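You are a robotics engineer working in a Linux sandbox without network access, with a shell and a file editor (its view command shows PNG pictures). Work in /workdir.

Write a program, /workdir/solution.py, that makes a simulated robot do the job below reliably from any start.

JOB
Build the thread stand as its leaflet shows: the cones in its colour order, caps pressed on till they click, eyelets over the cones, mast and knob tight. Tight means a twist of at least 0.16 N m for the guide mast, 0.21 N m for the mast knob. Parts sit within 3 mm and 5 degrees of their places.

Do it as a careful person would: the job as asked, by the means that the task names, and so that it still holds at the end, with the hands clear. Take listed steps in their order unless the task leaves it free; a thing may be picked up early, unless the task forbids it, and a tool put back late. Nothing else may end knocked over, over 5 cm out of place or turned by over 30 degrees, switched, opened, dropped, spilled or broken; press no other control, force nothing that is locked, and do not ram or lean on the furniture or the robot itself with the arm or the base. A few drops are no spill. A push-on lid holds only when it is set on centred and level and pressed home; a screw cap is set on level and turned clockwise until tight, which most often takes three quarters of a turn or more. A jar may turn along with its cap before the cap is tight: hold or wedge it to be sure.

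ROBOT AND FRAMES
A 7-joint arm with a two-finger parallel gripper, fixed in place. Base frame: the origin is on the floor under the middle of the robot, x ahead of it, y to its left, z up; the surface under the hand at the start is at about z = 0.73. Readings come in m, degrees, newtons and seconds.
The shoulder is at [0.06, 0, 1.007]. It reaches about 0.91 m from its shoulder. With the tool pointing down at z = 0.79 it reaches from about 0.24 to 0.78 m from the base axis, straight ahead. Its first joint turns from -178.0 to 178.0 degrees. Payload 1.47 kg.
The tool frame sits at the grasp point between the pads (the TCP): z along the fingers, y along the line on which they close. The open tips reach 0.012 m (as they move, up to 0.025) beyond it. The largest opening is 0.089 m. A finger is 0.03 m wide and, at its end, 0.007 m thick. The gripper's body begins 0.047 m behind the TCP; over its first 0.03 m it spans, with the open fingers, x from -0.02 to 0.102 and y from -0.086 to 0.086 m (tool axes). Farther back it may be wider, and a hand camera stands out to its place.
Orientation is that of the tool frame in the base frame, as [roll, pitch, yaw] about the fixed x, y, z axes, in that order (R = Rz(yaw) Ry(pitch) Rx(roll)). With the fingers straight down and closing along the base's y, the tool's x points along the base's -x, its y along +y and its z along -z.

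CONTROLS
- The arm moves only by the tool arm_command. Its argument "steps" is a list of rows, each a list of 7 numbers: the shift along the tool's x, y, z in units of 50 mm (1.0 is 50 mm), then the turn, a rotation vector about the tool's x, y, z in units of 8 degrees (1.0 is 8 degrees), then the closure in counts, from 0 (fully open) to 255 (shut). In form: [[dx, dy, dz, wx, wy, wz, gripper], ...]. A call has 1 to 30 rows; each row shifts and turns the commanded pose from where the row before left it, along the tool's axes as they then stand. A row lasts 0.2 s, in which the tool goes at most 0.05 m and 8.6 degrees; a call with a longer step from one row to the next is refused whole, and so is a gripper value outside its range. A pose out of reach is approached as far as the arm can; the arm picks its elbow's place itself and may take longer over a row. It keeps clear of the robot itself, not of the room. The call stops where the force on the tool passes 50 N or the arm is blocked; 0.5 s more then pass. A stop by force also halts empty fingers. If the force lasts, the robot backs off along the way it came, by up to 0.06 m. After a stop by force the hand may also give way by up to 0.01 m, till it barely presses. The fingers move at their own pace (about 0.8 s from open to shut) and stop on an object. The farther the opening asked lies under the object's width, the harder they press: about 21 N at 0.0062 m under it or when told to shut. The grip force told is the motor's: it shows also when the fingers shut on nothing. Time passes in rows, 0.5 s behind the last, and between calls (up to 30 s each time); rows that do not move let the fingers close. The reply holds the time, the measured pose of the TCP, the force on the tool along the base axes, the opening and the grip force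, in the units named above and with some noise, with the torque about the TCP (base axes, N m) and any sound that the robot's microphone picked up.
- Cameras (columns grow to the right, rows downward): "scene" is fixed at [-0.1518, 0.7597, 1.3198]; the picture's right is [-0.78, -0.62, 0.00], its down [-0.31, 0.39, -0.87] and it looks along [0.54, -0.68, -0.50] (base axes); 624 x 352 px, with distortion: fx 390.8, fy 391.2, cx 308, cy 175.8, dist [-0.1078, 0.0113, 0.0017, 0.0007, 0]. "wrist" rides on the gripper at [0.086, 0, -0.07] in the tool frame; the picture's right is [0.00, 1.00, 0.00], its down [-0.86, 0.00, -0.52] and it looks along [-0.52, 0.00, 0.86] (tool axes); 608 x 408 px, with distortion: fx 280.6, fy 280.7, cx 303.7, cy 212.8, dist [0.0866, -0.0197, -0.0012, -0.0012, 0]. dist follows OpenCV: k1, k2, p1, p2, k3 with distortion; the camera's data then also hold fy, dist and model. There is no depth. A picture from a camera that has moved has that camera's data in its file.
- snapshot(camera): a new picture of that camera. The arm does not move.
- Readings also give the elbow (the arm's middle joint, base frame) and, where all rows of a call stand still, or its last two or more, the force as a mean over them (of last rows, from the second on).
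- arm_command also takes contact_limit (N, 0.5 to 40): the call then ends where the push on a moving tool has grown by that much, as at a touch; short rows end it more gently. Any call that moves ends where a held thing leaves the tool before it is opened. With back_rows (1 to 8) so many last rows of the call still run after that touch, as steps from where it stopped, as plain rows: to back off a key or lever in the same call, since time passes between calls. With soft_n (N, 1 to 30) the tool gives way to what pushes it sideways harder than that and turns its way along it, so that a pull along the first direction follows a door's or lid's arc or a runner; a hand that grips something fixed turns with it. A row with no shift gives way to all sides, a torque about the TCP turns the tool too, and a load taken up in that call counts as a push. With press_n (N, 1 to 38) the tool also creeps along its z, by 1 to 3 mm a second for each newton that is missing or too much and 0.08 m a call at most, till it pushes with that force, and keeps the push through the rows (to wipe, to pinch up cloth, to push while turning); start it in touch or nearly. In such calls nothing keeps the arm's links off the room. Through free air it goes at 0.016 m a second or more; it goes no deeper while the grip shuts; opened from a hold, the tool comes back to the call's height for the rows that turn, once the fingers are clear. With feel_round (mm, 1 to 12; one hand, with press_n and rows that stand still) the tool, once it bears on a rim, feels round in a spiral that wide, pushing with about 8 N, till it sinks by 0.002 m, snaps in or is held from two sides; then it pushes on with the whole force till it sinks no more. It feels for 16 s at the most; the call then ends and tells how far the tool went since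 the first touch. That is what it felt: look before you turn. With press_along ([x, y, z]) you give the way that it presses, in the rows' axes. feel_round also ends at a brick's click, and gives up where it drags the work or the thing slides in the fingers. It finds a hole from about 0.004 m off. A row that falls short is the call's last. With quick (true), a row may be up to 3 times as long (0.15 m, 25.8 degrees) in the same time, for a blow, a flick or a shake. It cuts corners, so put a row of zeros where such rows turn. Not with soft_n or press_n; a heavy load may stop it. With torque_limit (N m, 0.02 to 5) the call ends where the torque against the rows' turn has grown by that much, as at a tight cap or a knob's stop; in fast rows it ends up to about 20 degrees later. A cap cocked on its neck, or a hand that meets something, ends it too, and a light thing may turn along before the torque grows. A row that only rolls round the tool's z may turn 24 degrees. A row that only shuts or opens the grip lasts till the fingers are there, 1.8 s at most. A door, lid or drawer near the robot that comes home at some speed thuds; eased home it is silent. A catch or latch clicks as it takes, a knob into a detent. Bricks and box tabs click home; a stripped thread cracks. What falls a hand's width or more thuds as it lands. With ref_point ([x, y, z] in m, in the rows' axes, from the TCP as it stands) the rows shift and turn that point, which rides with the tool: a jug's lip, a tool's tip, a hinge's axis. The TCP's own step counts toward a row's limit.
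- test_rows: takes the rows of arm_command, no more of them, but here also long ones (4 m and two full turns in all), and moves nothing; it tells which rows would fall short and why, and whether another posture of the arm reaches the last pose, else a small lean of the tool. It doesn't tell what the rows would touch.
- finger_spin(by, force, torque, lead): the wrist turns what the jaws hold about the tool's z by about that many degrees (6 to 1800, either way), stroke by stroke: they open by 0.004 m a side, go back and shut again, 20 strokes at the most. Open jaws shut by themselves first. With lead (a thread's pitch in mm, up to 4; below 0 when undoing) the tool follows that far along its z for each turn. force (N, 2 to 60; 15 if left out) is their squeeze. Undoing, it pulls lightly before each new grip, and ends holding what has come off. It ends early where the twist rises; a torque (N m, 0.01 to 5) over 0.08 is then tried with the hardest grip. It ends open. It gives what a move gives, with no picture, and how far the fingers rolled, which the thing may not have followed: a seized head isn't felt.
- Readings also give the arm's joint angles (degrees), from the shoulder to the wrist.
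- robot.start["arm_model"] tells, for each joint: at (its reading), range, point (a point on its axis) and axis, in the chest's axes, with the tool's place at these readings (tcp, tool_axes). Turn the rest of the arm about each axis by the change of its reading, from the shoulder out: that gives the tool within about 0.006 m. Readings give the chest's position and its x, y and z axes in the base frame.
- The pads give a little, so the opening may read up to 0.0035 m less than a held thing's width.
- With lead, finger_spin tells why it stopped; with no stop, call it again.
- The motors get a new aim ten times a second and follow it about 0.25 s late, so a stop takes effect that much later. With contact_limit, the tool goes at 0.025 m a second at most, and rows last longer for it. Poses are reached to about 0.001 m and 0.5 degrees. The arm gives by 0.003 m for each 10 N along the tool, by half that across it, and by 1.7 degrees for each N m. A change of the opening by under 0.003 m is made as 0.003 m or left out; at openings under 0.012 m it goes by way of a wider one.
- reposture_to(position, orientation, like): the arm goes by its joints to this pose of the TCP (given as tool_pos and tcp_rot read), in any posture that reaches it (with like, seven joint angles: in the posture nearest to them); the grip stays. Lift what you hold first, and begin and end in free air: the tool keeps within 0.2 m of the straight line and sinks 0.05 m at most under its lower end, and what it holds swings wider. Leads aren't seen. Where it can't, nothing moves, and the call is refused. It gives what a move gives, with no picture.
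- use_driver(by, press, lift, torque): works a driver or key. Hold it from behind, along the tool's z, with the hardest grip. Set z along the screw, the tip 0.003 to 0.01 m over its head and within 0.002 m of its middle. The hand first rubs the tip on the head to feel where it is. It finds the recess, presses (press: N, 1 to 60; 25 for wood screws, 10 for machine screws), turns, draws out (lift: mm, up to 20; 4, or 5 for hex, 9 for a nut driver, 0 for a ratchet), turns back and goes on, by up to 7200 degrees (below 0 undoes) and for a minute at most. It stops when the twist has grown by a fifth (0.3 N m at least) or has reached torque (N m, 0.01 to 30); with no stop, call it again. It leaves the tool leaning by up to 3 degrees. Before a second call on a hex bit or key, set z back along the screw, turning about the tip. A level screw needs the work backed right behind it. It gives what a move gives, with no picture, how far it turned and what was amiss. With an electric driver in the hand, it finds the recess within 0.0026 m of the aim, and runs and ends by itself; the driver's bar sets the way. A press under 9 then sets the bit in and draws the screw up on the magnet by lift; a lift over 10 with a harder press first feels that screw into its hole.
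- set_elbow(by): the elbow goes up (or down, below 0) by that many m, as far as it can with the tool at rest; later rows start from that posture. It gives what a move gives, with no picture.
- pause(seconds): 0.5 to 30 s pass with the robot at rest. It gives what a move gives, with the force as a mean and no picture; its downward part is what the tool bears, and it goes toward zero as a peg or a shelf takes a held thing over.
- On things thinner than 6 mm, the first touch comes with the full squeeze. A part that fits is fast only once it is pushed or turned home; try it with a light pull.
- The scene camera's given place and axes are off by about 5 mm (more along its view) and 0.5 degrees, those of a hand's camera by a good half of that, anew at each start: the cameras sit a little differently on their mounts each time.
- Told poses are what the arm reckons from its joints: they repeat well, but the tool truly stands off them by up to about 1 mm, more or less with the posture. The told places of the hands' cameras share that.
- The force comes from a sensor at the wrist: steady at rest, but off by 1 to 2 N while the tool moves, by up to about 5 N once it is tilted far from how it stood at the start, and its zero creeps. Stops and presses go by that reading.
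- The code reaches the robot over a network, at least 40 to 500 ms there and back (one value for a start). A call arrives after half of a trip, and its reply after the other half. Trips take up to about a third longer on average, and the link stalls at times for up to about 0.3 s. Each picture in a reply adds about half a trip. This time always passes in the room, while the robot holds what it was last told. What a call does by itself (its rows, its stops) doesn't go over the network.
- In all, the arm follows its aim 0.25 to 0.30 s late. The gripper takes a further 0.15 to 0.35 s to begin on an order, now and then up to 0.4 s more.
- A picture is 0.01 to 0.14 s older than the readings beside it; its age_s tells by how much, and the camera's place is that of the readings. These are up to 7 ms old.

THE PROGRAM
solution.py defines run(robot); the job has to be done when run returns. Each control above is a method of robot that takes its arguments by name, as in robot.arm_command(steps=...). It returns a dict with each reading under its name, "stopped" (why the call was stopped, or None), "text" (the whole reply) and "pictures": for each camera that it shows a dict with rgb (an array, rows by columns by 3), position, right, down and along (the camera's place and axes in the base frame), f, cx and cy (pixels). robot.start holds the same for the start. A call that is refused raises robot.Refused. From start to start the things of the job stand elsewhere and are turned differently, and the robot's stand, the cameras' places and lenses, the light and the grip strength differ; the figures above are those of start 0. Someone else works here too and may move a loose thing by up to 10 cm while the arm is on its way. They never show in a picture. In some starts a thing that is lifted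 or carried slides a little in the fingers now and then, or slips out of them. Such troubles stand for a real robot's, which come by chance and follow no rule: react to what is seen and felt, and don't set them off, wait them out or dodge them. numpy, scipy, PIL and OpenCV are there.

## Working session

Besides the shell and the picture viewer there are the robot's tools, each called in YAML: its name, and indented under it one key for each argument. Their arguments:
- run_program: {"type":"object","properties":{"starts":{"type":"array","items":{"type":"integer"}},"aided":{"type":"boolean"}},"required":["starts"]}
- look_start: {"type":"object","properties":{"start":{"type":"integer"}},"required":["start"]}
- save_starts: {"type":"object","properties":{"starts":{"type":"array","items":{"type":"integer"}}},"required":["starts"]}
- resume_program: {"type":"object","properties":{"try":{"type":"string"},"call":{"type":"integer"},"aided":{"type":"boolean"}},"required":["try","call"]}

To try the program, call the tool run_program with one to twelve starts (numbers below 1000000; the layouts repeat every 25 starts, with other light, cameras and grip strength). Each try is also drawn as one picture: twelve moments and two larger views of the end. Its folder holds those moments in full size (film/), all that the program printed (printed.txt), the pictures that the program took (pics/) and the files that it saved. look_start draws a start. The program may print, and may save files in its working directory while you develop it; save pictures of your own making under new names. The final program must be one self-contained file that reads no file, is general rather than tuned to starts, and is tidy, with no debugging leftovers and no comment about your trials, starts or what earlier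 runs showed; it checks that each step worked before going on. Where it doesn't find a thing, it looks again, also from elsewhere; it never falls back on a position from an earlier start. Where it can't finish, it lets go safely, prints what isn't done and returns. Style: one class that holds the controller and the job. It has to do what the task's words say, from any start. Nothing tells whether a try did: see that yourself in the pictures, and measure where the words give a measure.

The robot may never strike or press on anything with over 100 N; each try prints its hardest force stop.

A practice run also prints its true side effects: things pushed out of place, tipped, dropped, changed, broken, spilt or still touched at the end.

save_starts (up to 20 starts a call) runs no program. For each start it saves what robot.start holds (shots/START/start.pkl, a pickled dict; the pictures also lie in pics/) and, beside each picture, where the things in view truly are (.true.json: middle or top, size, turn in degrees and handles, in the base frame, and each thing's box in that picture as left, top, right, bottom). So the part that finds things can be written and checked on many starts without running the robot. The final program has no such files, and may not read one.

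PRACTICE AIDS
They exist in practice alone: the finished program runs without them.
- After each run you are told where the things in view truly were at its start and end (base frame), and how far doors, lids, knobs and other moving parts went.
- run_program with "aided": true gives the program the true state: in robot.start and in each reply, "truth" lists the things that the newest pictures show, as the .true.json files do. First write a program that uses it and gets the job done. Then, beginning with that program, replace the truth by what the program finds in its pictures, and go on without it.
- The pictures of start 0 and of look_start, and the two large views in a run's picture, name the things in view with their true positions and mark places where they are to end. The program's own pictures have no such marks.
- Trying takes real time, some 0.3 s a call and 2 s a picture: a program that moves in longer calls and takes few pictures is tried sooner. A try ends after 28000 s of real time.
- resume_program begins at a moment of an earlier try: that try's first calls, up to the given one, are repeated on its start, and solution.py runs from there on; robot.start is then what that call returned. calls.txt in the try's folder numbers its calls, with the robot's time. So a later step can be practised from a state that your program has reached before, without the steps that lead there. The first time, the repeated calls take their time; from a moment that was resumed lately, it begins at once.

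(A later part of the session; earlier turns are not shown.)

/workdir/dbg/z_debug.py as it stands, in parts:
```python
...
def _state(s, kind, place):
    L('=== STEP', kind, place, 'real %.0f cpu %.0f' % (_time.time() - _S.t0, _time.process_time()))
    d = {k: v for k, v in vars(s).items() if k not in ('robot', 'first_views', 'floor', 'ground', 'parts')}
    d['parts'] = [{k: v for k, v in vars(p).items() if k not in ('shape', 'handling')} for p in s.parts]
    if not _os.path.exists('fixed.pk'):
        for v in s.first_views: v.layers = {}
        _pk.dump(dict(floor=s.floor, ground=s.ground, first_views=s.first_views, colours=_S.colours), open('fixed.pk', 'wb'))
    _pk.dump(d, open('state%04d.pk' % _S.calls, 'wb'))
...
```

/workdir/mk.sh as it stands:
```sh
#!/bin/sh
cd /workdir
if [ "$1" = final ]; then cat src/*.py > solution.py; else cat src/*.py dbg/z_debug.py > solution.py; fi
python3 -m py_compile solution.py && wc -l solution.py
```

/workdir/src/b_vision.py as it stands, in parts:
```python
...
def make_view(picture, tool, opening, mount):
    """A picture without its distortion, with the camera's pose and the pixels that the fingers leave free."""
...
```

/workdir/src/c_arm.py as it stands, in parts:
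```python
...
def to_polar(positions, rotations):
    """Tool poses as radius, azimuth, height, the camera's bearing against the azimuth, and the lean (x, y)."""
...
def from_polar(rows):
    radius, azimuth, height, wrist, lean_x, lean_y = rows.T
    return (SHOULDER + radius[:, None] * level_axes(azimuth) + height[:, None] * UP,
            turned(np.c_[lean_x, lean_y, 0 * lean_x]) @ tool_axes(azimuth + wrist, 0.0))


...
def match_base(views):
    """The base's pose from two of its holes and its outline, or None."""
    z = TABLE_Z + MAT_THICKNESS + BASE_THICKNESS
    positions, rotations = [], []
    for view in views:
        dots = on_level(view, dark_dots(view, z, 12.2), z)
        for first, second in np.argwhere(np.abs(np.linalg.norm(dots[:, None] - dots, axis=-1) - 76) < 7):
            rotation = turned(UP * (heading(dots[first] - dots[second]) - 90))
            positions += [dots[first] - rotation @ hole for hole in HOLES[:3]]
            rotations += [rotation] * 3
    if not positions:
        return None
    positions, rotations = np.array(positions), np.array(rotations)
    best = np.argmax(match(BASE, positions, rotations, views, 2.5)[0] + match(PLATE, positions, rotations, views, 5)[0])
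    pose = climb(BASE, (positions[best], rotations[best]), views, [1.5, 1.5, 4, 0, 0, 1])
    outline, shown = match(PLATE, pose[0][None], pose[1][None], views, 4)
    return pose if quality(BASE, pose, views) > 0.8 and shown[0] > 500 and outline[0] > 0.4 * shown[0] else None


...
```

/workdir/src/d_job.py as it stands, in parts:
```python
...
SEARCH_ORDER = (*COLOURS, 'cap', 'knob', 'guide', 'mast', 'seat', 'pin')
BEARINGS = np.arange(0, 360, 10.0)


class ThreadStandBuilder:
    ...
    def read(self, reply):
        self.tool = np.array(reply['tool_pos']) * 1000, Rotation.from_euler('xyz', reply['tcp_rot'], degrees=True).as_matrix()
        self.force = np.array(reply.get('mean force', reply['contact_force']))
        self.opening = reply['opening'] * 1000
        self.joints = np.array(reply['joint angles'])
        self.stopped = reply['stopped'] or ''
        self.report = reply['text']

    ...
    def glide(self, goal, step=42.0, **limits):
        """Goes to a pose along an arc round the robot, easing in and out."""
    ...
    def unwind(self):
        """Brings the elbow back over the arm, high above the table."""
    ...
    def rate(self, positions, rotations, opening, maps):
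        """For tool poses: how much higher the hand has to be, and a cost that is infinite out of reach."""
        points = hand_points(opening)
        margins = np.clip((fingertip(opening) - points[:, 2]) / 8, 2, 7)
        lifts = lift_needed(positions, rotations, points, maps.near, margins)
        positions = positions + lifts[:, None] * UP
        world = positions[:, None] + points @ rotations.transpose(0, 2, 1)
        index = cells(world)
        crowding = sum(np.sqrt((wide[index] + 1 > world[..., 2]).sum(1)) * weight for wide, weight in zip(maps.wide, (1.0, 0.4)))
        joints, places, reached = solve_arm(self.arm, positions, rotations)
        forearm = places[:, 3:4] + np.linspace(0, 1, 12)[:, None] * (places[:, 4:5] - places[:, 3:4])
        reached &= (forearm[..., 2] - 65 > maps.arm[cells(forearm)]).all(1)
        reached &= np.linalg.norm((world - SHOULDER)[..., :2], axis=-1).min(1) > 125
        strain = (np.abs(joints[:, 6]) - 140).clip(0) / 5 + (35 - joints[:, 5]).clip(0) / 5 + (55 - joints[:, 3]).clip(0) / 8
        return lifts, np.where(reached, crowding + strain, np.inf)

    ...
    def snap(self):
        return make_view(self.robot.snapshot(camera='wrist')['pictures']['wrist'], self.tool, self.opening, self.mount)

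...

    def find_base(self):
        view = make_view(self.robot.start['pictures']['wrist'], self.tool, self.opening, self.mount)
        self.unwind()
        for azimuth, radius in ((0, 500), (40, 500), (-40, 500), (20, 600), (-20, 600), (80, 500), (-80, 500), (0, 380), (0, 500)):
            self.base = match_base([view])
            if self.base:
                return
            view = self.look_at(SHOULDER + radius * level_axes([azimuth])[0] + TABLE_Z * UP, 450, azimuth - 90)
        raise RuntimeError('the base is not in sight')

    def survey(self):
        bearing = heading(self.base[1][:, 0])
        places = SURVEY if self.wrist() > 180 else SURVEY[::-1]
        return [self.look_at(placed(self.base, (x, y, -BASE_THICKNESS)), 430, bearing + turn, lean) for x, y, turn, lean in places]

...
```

View /workdir/v/a.png

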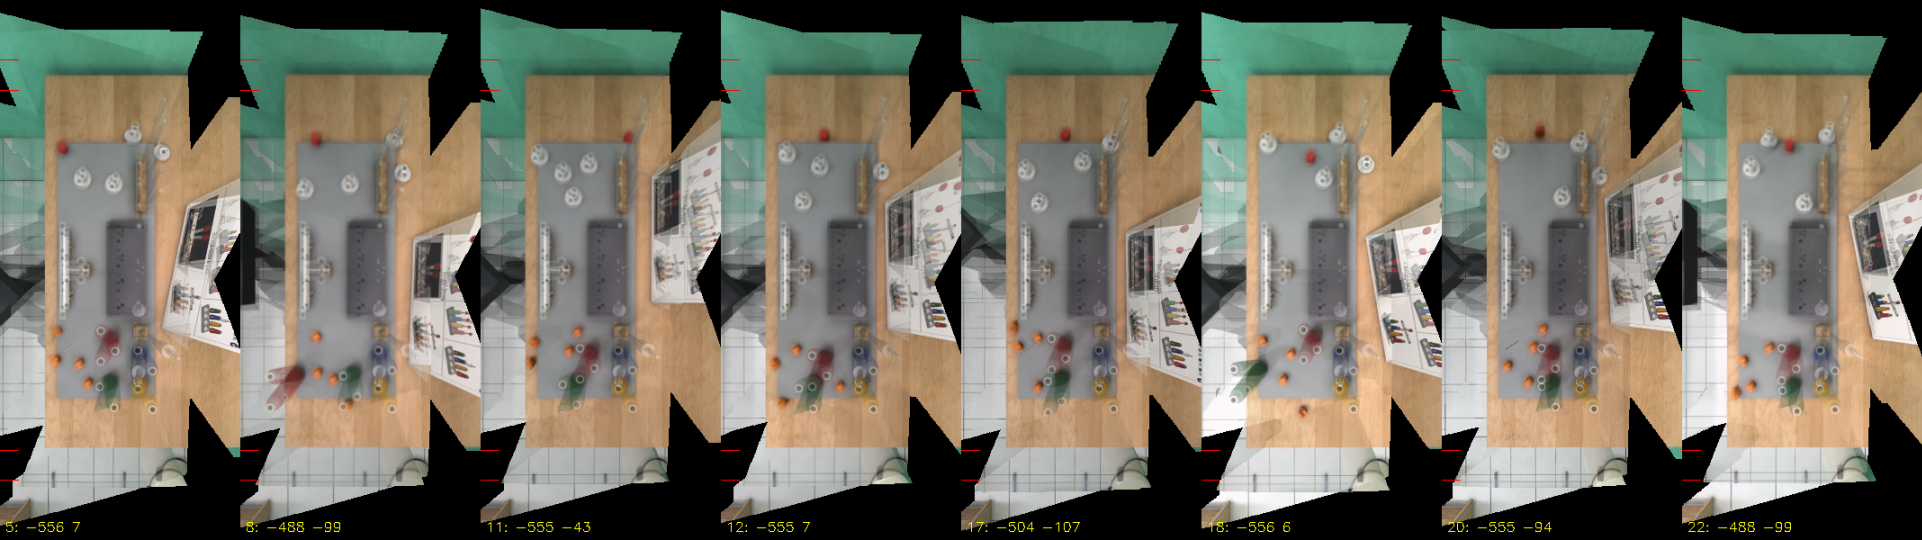

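```bash
cd /workdir && python3 - <<'E'
s=open('src/c_arm.py').read()
s=s.replace("shown[0] > 500 and","shown[0] > 330 and")
open('src/c_arm.py','w').write(s)
s=open('src/d_job.py').read()
a=s.index("    def find_base(self):"); b=s.index("    def survey(self):")
s=s[:a]+'''    def find_base(self):
        """Looks round from where the hand is, since the room beyond the table is not known."""
        view = make_view(self.robot.start['pictures']['wrist'], self.tool, self.opening, self.mount)
        self.unwind()
        azimuth = to_polar(*self.tool)[1]
        for swing, wrist in ((0, 270), (0, 180), (0, 90), (12, 60), (12, 300), (-12, 300), (-12, 60), (0, 120), (0, 240)):
            self.base = match_base([view])
            if self.base:
                return
            self.glide([axis[0] for axis in from_polar(np.array([[460, azimuth + swing, 1090, wrist, 0, 0]]))])
            view = self.snap()
        raise RuntimeError('the base is not in sight')

'''+s[b:]
s=s.replace('''        strain = (np.abs''','''        reached &= np.abs((world - self.base[0]) @ self.base[1][:, 1]).max(1) < WORKSPACE
        strain = (np.abs''')
s=s.replace("BEARINGS = np.arange(0, 360, 10.0)\n","BEARINGS = np.arange(0, 360, 10.0)\nWORKSPACE = 630.0  # The hand stays this near the base to either side: a wall may stand at the table's end.\n")
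open('src/d_job.py','w').write(s)
s=open('dbg/z_debug.py').read()
s=s.replace("'ground', 'parts')}","'ground', 'parts', 'steps', 'explore')}")
open('dbg/z_debug.py','w').write(s)
E
python3 t10.py | grep -c None; ./mk.sh
```

```text
4
1540 solution.py
```

run_program:
  starts: [0,8,20]
  aided: true

```text
start 0: the program crashed; ended at 474 s after 257 calls; force stops 0; side effects: none; picture: runs/011_start0/film.png
truly, at the start (base frame, m): spool pin middle [0.565, -0.151, 0.81], turned -90.0 degrees; cone seat middle [0.47, -0.175, 0.751], turned -90.0 degrees; red thread cone middle [0.478, 0.33, 0.791], turned 125.0 degrees; spool pin middle [0.565, -0.197, 0.81], turned -90.0 degrees; cone seat middle [0.416, -0.272, 0.751], turned 50.0 degrees; yellow thread cone middle [0.383, 0.305, 0.791], turned -105.0 degrees; spool pin middle [0.565, -0.243, 0.81], turned -90.0 degrees; cone seat middle [0.304, -0.206, 0.751], turned -39.0 degrees; blue thread cone middle [0.56, 0.325, 0.791], turned -90.0 degrees; spool pin middle [0.565, -0.289, 0.81], turned -90.0 degrees; cone seat middle [0.643, -0.353, 0.742], turned 85.0 degrees; green thread cone middle [0.298, 0.288, 0.791], turned 5.0 degrees; thread guide middle [0.358, 0.05, 0.761], turned -90.0 degrees; spool cap middle [0.342, 0.481, 0.744], turned 133.0 degrees; spool cap middle [0.403, 0.414, 0.748], turned 8.0 degrees; spool cap middle [0.305, 0.412, 0.748], turned -52.0 degrees
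truly, at the end (base frame, m): spool pin middle [0.497, 0.164, 0.815], turned -50.0 degrees; cone seat middle [0.47, -0.175, 0.751], turned -90.0 degrees; red thread cone middle [0.478, 0.33, 0.791], turned 125.0 degrees; spool pin middle [0.497, 0.088, 0.815], turned -10.0 degrees; cone seat middle [0.416, -0.272, 0.751], turned 50.0 degrees; yellow thread cone middle [0.383, 0.305, 0.791], turned -105.0 degrees; spool pin middle [0.565, -0.243, 0.81], turned -90.0 degrees; cone seat middle [0.304, -0.206, 0.751], turned -39.0 degrees; blue thread cone middle [0.56, 0.325, 0.791], turned -90.0 degrees; spool pin middle [0.651, -0.07, 0.736], turned -22.0 degrees; cone seat middle [0.643, -0.353, 0.742], turned 85.0 degrees; green thread cone middle [0.298, 0.288, 0.791], turned 5.0 degrees; thread guide middle [0.358, 0.05, 0.761], turned -90.0 degrees; spool cap middle [0.342, 0.481, 0.744], turned 133.0 degrees; spool cap middle [0.403, 0.414, 0.748], turned 8.0 degrees; spool cap middle [0.305, 0.412, 0.748], turned -52.0 degrees
Trying again, as the mast is not where it was.
Trying again, as the pin would not go on.
Trying again, as the pin slipped out of the fingers.
Traceback (most recent call last):
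  File "solution.py", line 1538, in run
    try: b.build()
         ~~~~~~~^^
  File "solution.py", line 1437, in build
    self.step(kind, place)
    ~~~~~~~~~^^^^^^^^^^^^^
  File "solution.py", line 1485, in g
    try: r = f(self, *a, **k)
             ~^^^^^^^^^^^^^^^
  File "solution.py", line 1420, in step
    self.attempt(part, goal)
    ~~~~~~~~~~~~^^^^^^^^^^^^
  File "solution.py", line 1399, in attempt
    self.parts.append(self.parts.pop(self.parts.index(part)))
                                     ~~~~~~~~~~~~~~~~^^^^^^
ValueError: The truth value of an array with more than one element is ambiguous. Use a.any() or a.all()

start 8: the program crashed; ended at 338 s after 209 calls; force stops 0; side effects: none; picture: runs/011_start8/film.png
truly, at the start (base frame, m): spool pin middle [0.615, -0.101, 0.81], turned -90.0 degrees; cone seat middle [0.686, -0.218, 0.747], turned 121.0 degrees; red thread cone middle [0.342, 0.441, 0.791], turned 171.0 degrees; spool pin middle [0.615, -0.147, 0.81], turned -90.0 degrees; cone seat middle [0.656, -0.33, 0.749], turned 121.0 degrees; yellow thread cone middle [0.61, 0.47, 0.791], turned -90.0 degrees; spool pin middle [0.615, -0.193, 0.81], turned -90.0 degrees; cone seat middle [0.512, -0.18, 0.751], turned -14.0 degrees; blue thread cone middle [0.61, 0.375, 0.791], turned -90.0 degrees; spool pin middle [0.615, -0.239, 0.81], turned -90.0 degrees; cone seat middle [0.367, -0.164, 0.751], turned -139.0 degrees; green thread cone middle [0.523, 0.439, 0.791], turned -176.0 degrees; thread guide middle [0.407, 0.1, 0.761], turned -90.0 degrees; spool cap middle [0.509, 0.538, 0.744], turned -3.0 degrees; spool cap middle [0.406, 0.321, 0.748], turned -21.0 degrees; spool cap middle [0.462, 0.453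, 0.748], turned -95.0 degrees
truly, at the end (base frame, m): spool pin middle [0.547, 0.216, 0.815], turned -54.0 degrees; cone seat middle [0.686, -0.218, 0.747], turned 121.0 degrees; red thread cone middle [0.342, 0.441, 0.791], turned 171.0 degrees; spool pin middle [0.615, -0.147, 0.81], turned -90.0 degrees; cone seat middle [0.656, -0.33, 0.749], turned 120.0 degrees; yellow thread cone middle [0.61, 0.47, 0.791], turned -90.0 degrees; spool pin middle [0.548, 0.172, 0.822], turned -52.0 degrees; cone seat middle [0.512, -0.18, 0.751], turned -14.0 degrees; blue thread cone middle [0.61, 0.375, 0.791], turned -90.0 degrees; spool pin middle [0.615, -0.239, 0.81], turned -90.0 degrees; cone seat middle [0.367, -0.164, 0.751], turned -139.0 degrees; green thread cone middle [0.523, 0.439, 0.791], turned -176.0 degrees; thread guide middle [0.408, 0.1, 0.761], turned -90.0 degrees; spool cap middle [0.509, 0.538, 0.744], turned -3.0 degrees; spool cap middle [0.406, 0.321, 0.748], turned -21.0 degrees; spool cap middle [0.462, 0.453, 0.748], turned -95.0 degrees
Trying again, as the pin is not where it was.
Trying again, as the pin would not go on.
Trying again, as the pin is not where it was.
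Traceback (most recent call last):
  File "solution.py", line 1538, in run
    try: b.build()
         ~~~~~~~^^
  File "solution.py", line 1437, in build
    self.step(kind, place)
    ~~~~~~~~~^^^^^^^^^^^^^
  File "solution.py", line 1485, in g
    try: r = f(self, *a, **k)
             ~^^^^^^^^^^^^^^^
  File "solution.py", line 1420, in step
    self.attempt(part, goal)
    ~~~~~~~~~~~~^^^^^^^^^^^^
  File "solution.py", line 1399, in attempt
    self.parts.append(self.parts.pop(self.parts.index(part)))
                                     ~~~~~~~~~~~~~~~~^^^^^^
ValueError: The truth value of an array with more than one element is ambiguous. Use a.any() or a.all()

start 20: the program ran to its end; ended at 473 s after 262 calls; force stops 0; side effects: none; picture: runs/011_start20/film.png
truly, at the start (base frame, m): spool pin middle [0.577, 0.363, 0.81], turned -45.0 degrees; cone seat middle [0.556, 0.288, 0.751], turned 77.0 degrees; red thread cone middle [0.173, 0.626, 0.791], turned -45.0 degrees; spool pin middle [0.61, 0.331, 0.81], turned -45.0 degrees; cone seat middle [0.692, 0.327, 0.749], turned 57.0 degrees; yellow thread cone middle [0.17, 0.764, 0.791], turned -45.0 degrees; spool pin middle [0.642, 0.298, 0.81], turned -45.0 degrees; cone seat middle [0.715, 0.206, 0.751], turned -178.0 degrees; blue thread cone middle [0.237, 0.697, 0.791], turned -45.0 degrees; spool pin middle [0.675, 0.266, 0.81], turned -45.0 degrees; cone seat middle [0.523, 0.044, 0.751], turned 22.0 degrees; green thread cone middle [0.106, 0.693, 0.791], turned -45.0 degrees; thread guide middle [0.288, 0.359, 0.761], turned -45.0 degrees; spool cap middle [0.207, 0.552, 0.748], turned 164.0 degrees; spool cap middle [0.145, 0.571, 0.748], turned -159.0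 degrees; spool cap middle [0.044, 0.554, 0.748], turned 127.0 degrees
truly, at the end (base frame, m): spool pin middle [0.36, 0.484, 0.815], turned 22.0 degrees; cone seat middle [0.556, 0.289, 0.751], turned 77.0 degrees; red thread cone middle [0.173, 0.626, 0.791], turned -45.0 degrees; spool pin middle [0.307, 0.538, 0.815], turned -15.0 degrees; cone seat middle [0.692, 0.327, 0.749], turned 57.0 degrees; yellow thread cone middle [0.17, 0.764, 0.791], turned -45.0 degrees; spool pin middle [0.414, 0.431, 0.815], turned 12.0 degrees; cone seat middle [0.715, 0.206, 0.751], turned -178.0 degrees; blue thread cone middle [0.237, 0.697, 0.791], turned -45.0 degrees; spool pin middle [0.467, 0.377, 0.815], turned -21.0 degrees; cone seat middle [0.523, 0.044, 0.751], turned 22.0 degrees; green thread cone middle [0.106, 0.693, 0.791], turned -45.0 degrees; thread guide middle [0.288, 0.359, 0.761], turned -45.0 degrees; spool cap middle [0.207, 0.552, 0.748], turned 164.0 degrees; spool cap middle [0.145, 0.571, 0.748], turned -159.0 degrees; spool cap middle [0.044, 0.554, 0.748], turned 127.0 degrees
Trying again, as the mast would not go on.
The thread stand is built.
```

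```bash
cd /workdir && wc -l src/*.py dbg/z_debug.py && cat dbg/cfg.json && cat src/a_head.py
```

```text
  213 src/a_head.py
  470 src/b_vision.py
   99 src/c_arm.py
  664 src/d_job.py
   94 dbg/z_debug.py
 1540 total
{"resume":{},"steps":5}
"""Builds the thread stand as its leaflet shows.

Lengths are in mm, angles in degrees and forces in N. A pose is a pair (position, rotation matrix).
Parts are found by matching the outlines of their known shapes to pictures of the wrist camera.
"""
from types import SimpleNamespace as Record

import cv2
import numpy as np
from scipy.spatial.transform import Rotation

UP = np.array([0.0, 0.0, 1.0])
TOOL_DOWN = np.diag([-1.0, 1.0, -1.0])

CAMERA = np.array([86.0, 0.0, -70.0])
SHOULDER = np.array([60.0, 0.0, 0.0])

TABLE_Z = 730.0
MAT_THICKNESS = 9.0
BASE_THICKNESS = 25.0
HOLES = [np.array([0.0, y, 0.0]) for y in (114, 38, -38, -114)]
STUD = np.array([60.0, 0.0, 0.0])
COLOURS = ('red', 'yellow', 'blue', 'green')

# Hue of each paint as (log R/G, log G/B), and the saturation below which a pixel is not that paint.
HUES = {'red': (1.0, 0.02, 0.08), 'yellow': (0.27, 0.96, 0.28), 'blue': (-0.42, -0.91, 0.05),
        'green': (-0.82, 0.57, 0.06), 'orange': (0.73, 0.68, 0.27)}

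# What a mark looks like, going outward: paint ends, paint begins, a dark hole ends, anything changes, nothing does.
PAINT, INLAY, HOLE, ANY, PLAIN = range(5)


# ---------------------------------------------------------------- geometry

def unit(v):
    return v / np.maximum(np.linalg.norm(v, axis=-1, keepdims=True), 1e-9)


def turned(vector):
    """Rotation matrix (or matrices) of a rotation vector in degrees."""
    return Rotation.from_rotvec(vector, degrees=True).as_matrix()


def angle_between(a, b):
    return np.degrees(np.arccos(np.clip(np.sum(unit(a) * unit(b), -1), -1, 1)))


def heading(v):
    return np.degrees(np.arctan2(v[..., 1], v[..., 0]))


def compose(a, b):
    return a[0] + a[1] @ b[0], a[1] @ b[1]


def inverse(a):
    return -a[1].T @ a[0], a[1].T


def placed(pose, points):
    return pose[0] + np.asarray(points, float) @ pose[1].T


def lifted(pose, height):
    return pose[0] + np.multiply.outer(height, UP), pose[1]


def spun(pose, angles):
    """A pose turned about its own z axis by each of these angles."""
    return np.tile(pose[0], (len(angles), 1)), pose[1] @ turned(np.multiply.outer(angles, UP))


def rotation_vector(rotation):
    return Rotation.from_matrix(rotation).as_rotvec(degrees=True)


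def wrapped(angle):
    return (angle + 180) % 360 - 180


def box_points(low, high, step):
    """Points on the surface of a box."""
    axes = [np.linspace(a, b, int(np.ceil(abs(b - a) / step)) + 1) for a, b in zip(low, high)]
    grid = np.stack(np.meshgrid(*axes), -1).reshape(-1, 3)
    return grid[((grid == low) | (grid == high)).any(1)]


# ---------------------------------------------------------------- shapes

def ring(centre, radius, face=1, kind=HOLE, weight=2.0, count=16):
    """Edge marks (point, tangent, outward, facing, length, kind) round a circle that faces up or down."""
    t = np.arange(count) * 2 * np.pi / count
    out = np.c_[np.cos(t), np.sin(t), 0 * t]
    rest = np.tile([0, 0, face, weight * 2 * np.pi * radius / count, kind], (count, 1))
    return np.c_[centre + radius * out, np.cross(UP, out), out, rest]


def border(corners, kind, count, weight=1.0):
    """Edge marks along a flat polygon whose corners run counter-clockwise."""
    corners = np.array(corners, float)
    face = unit(np.cross(corners[1] - corners[0], corners[2] - corners[1]))
    marks = []
    for a, b in zip(corners, np.roll(corners, -1, 0)):
        rest = np.r_[unit(b - a), np.cross(unit(b - a), face), face, weight * np.linalg.norm(b - a) / count, kind]
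        marks += [np.r_[a + (b - a) * (k + 0.5) / count, rest] for k in range(count)]
    return np.array(marks)


def lathe_samples(profile):
    """Places where a turned body can show its outline, as rows of z, radius, angle (or the side, on a
    wall), is-wall, length, and the normals (radial, axial) of the faces below and above."""
    rows = []
    line = np.array([(profile[0][0], 0), *profile, (profile[-1][0], 0)], float)
    along = np.diff(line, axis=0)
    normals = unit(along * [1, -1])
    for (z, r), below, above, (dz, dr) in zip(line[1:-1], normals, normals[1:], along[1:]):
        if below[0] * above[1] - below[1] * above[0] > 0.15:
            count = 2 * int(np.clip(r, 6, 14))
            rows += [(z, r, (k + 0.5) * 2 * np.pi / count, 0, 2 * np.pi * r / count, *below, *above)
                     for k in range(count)]
        count = int(np.sqrt(dz) + 0.3) if dz > 4 else 0
        rows += [(z + dz * (k + 0.5) / count, r + dr * (k + 0.5) / count, side, 1, dz / count, *above, *above)
                 for k in range(count) for side in (-1, 1)]
    return np.array(rows)


def lathe_points(profile, step):
    points = []
    line = np.array([(profile[0][0], 0), *profile, (profile[-1][0], 0)], float)
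    for a, b in zip(line, line[1:]):
        for z, r in np.linspace(a, b, int(np.linalg.norm(b - a) / step) + 2):
            t = np.linspace(0, 2 * np.pi, int(2 * np.pi * r / step) + 3)[1:]
            points.append(np.c_[r * np.cos(t), r * np.sin(t), z + 0 * t])
    return np.vstack(points)


def make_shape(paint, profile=None, marks=(), boxes=(), solid=None, fuzz=0.0):
    """A rigid thing: a turned body about its z axis, further edge marks, and boxes that take up room."""
    solid = solid or profile
    dense, sparse = (np.vstack([lathe_points(solid, step) if solid else np.zeros((0, 3))] +
                               [box_points(low, high, step) for low, high in boxes]) for step in (1.4, 6))
    length = solid[-1][0] if solid else 0.0
    return Record(paint=paint, profile=profile, samples=lathe_samples(profile) if profile else None,
                  marks=np.vstack([np.zeros((0, 14)), *marks]), dense=dense, sparse=sparse, length=length,
                  middle=UP * length / 2, radius=max(r for _, r in solid) if solid else 0.0, fuzz=fuzz)


def rectangle(x0, x1, y, z=0.0):
    return [(x0, -y, z), (x1, -y, z), (x1, y, z), (x0, y, z)]


def cone_shape(colour):
    return make_shape(colour, [(6, 24), (9.5, 27.2), (92.5, 19.2), (96, 16.5)],
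                      [ring(UP * 104, 6.7), ring(UP * 3, 20, -1, INLAY, 0.5)],
                      solid=[(0, 20), (9.5, 27.2), (92.5, 19.2), (96, 16.5), (96, 11), (104, 11)], fuzz=3.0)


SHAPES = {
    'mast': make_shape('steel', [(0, 13), (14, 13), (21, 8), (144, 8), (144, 13), (173, 13), (173, 5.9), (190, 5.9),
                                 (190, 3.7), (206, 3.7)]),
    'pin': make_shape('steel', [(0, 6), (142, 6)], [ring(UP * 142, 5.8, 1, ANY, 1, 12), ring(UP * 0, 5.8, -1, ANY, 1, 12)]),
    'seat': make_shape('white', [(0, 28), (4, 28), (4, 17), (24, 13)], [ring(UP * 24, 6.5), ring(UP * 0, 6.5, -1)]),
    'cap': make_shape('orange', [(0, 13.9), (15.3, 13.9), (18, 11.3)],
                      [ring(UP * 0, 6, -1), ring(UP * 0, 13.9, -1, ANY, 0.4), ring(UP * 15.3, 13.9, 1, ANY, 0.4),
                       ring(UP * 18, 6, 1, PLAIN, 1, 8)]),
    'knob': make_shape('red', [(6, 15), (19.5, 15), (22, 9.5)],
                       [ring(UP * 3, 10, -1, INLAY, 1), ring(UP * 19.5, 15, 1, ANY, 0.4), ring(UP * 21, 9, 1, PLAIN, 1, 8)],
                       solid=[(0, 10), (6, 10), (6, 15), (19.5, 15), (22, 9.5)]),
    'guide': make_shape('white', [(0, 14), (20, 14)],
                        [ring(UP * 20, 6.3), *(ring(hole + [-60, 0, 13], 5.75, 1, INLAY, 1, 12) for hole in HOLES),
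                         border(rectangle(-69, -51, 128.3, 12.4), PAINT, 8, 0.2)],
                        [((-69, -128, 0), (-51, 128, 13)), ((-51, -8, 0), (-12, 8, 13))]),
    **{colour: cone_shape(colour) for colour in COLOURS}}
BASE = make_shape('steel', marks=[ring(hole, 6.1, count=24) for hole in HOLES])
PLATE = make_shape('steel', marks=[border(rectangle(-38, 78, 152), ANY, 12)], boxes=[((-38, -152, -1), (78, 152, 0))])
MAT_EDGE = make_shape('grey', marks=[border(rectangle(-1, 0, 125), PAINT, 40)[40:80]])

PIN_END = make_shape('steel', [(128, 6), (142, 6)], [ring(UP * 142, 5.8, 1, ANY, 1, 12)])
MAST_END = make_shape('steel', [(192, 3.7), (206, 3.7)], [ring(UP * 206, 3.5, 1, ANY, 1, 12)])

# The leaflet leans back from its lower edge. Its picture of the finished stand shows the cones in this patch.
LEAFLET_CONES = np.array([(0.491 * up, y, 0.871 * up + 3) for up in range(26, 58) for y in range(40, 166)])
LEAFLET = make_shape('white', marks=[border([(0, 212, 3), (0, -212, 3), (147, -212, 264), (147, 212, 264)], PAINT, 16)],
                     boxes=[((x, -214, 1.78 * x + 12), (x + 3, 214, 1.78 * x + 13)) for x in range(-2, 147, 3)] +
                     [((147, -214, 274), (220, 214, 275))])

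# What the parts stand in or lie on at first, from the mat up.
GUIDE_REST = 12.0
STANDS = {'pin': box_points((-24, -24, 24), (24, 24, 25), 1.4), 'mast': box_points((-23, -23, 15), (23, 23, 16), 1.4),
          'guide': np.vstack([box_points((x0, y - w, 0), (x1, y + w, GUIDE_REST), 1.4)
                              for x0, x1, y, w in ((-19, 19, 0, 20), (-80, -40, 75, 5), (-80, -40, -75, 5))])}


def handling(point, width, bite, leans, rim, entered, home, hover=40, guide_in=0):
    """How a part is held: the point between the pads, the width there, how far the fingertips reach past it and
    how far the hand may lean. How it is fitted, as heights of its foot over the base: where it meets its
    counterpart, where it is surely on, and where it ends."""
    return Record(point=np.array(point, float), width=width, bite=bite, leans=leans, rim=rim, entered=entered, home=home,
                  hover=hover, guide_in=guide_in)


SLIGHT_LEANS = (0, -10, 10, -20, -30)
STEEP_LEANS = SLIGHT_LEANS + (-40, -50, -60)
HANDLING = {
    'mast': handling((0, 0, 158), 26, 15, (0,), rim=12, entered=7.5, home=0),
    'pin': handling((0, 0, 104), 12, 23, STEEP_LEANS, rim=0, entered=-16, home=-20),
    'seat': handling((0, 0, 16), 32, 10, SLIGHT_LEANS, rim=122, entered=90, home=0, hover=70),
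    **dict.fromkeys(COLOURS, handling((0, 0, 86), 42, 12, STEEP_LEANS, rim=122, entered=9, home=4, hover=25)),
    'cap': handling((0, 0, 10), 28, 8, SLIGHT_LEANS, rim=122, entered=115, home=110),
    'guide': handling((-30.5, 0, 7), 16, 5, (0, -10, 10), rim=190, entered=177, home=173, hover=50, guide_in=16),
    'knob': handling((0, 0, 14), 30, 7.5, (0,), rim=206, entered=205, home=193)}
THREAD_PITCH = 1.25
TIGHT = {'mast': 0.25, 'knob': 0.32}
```

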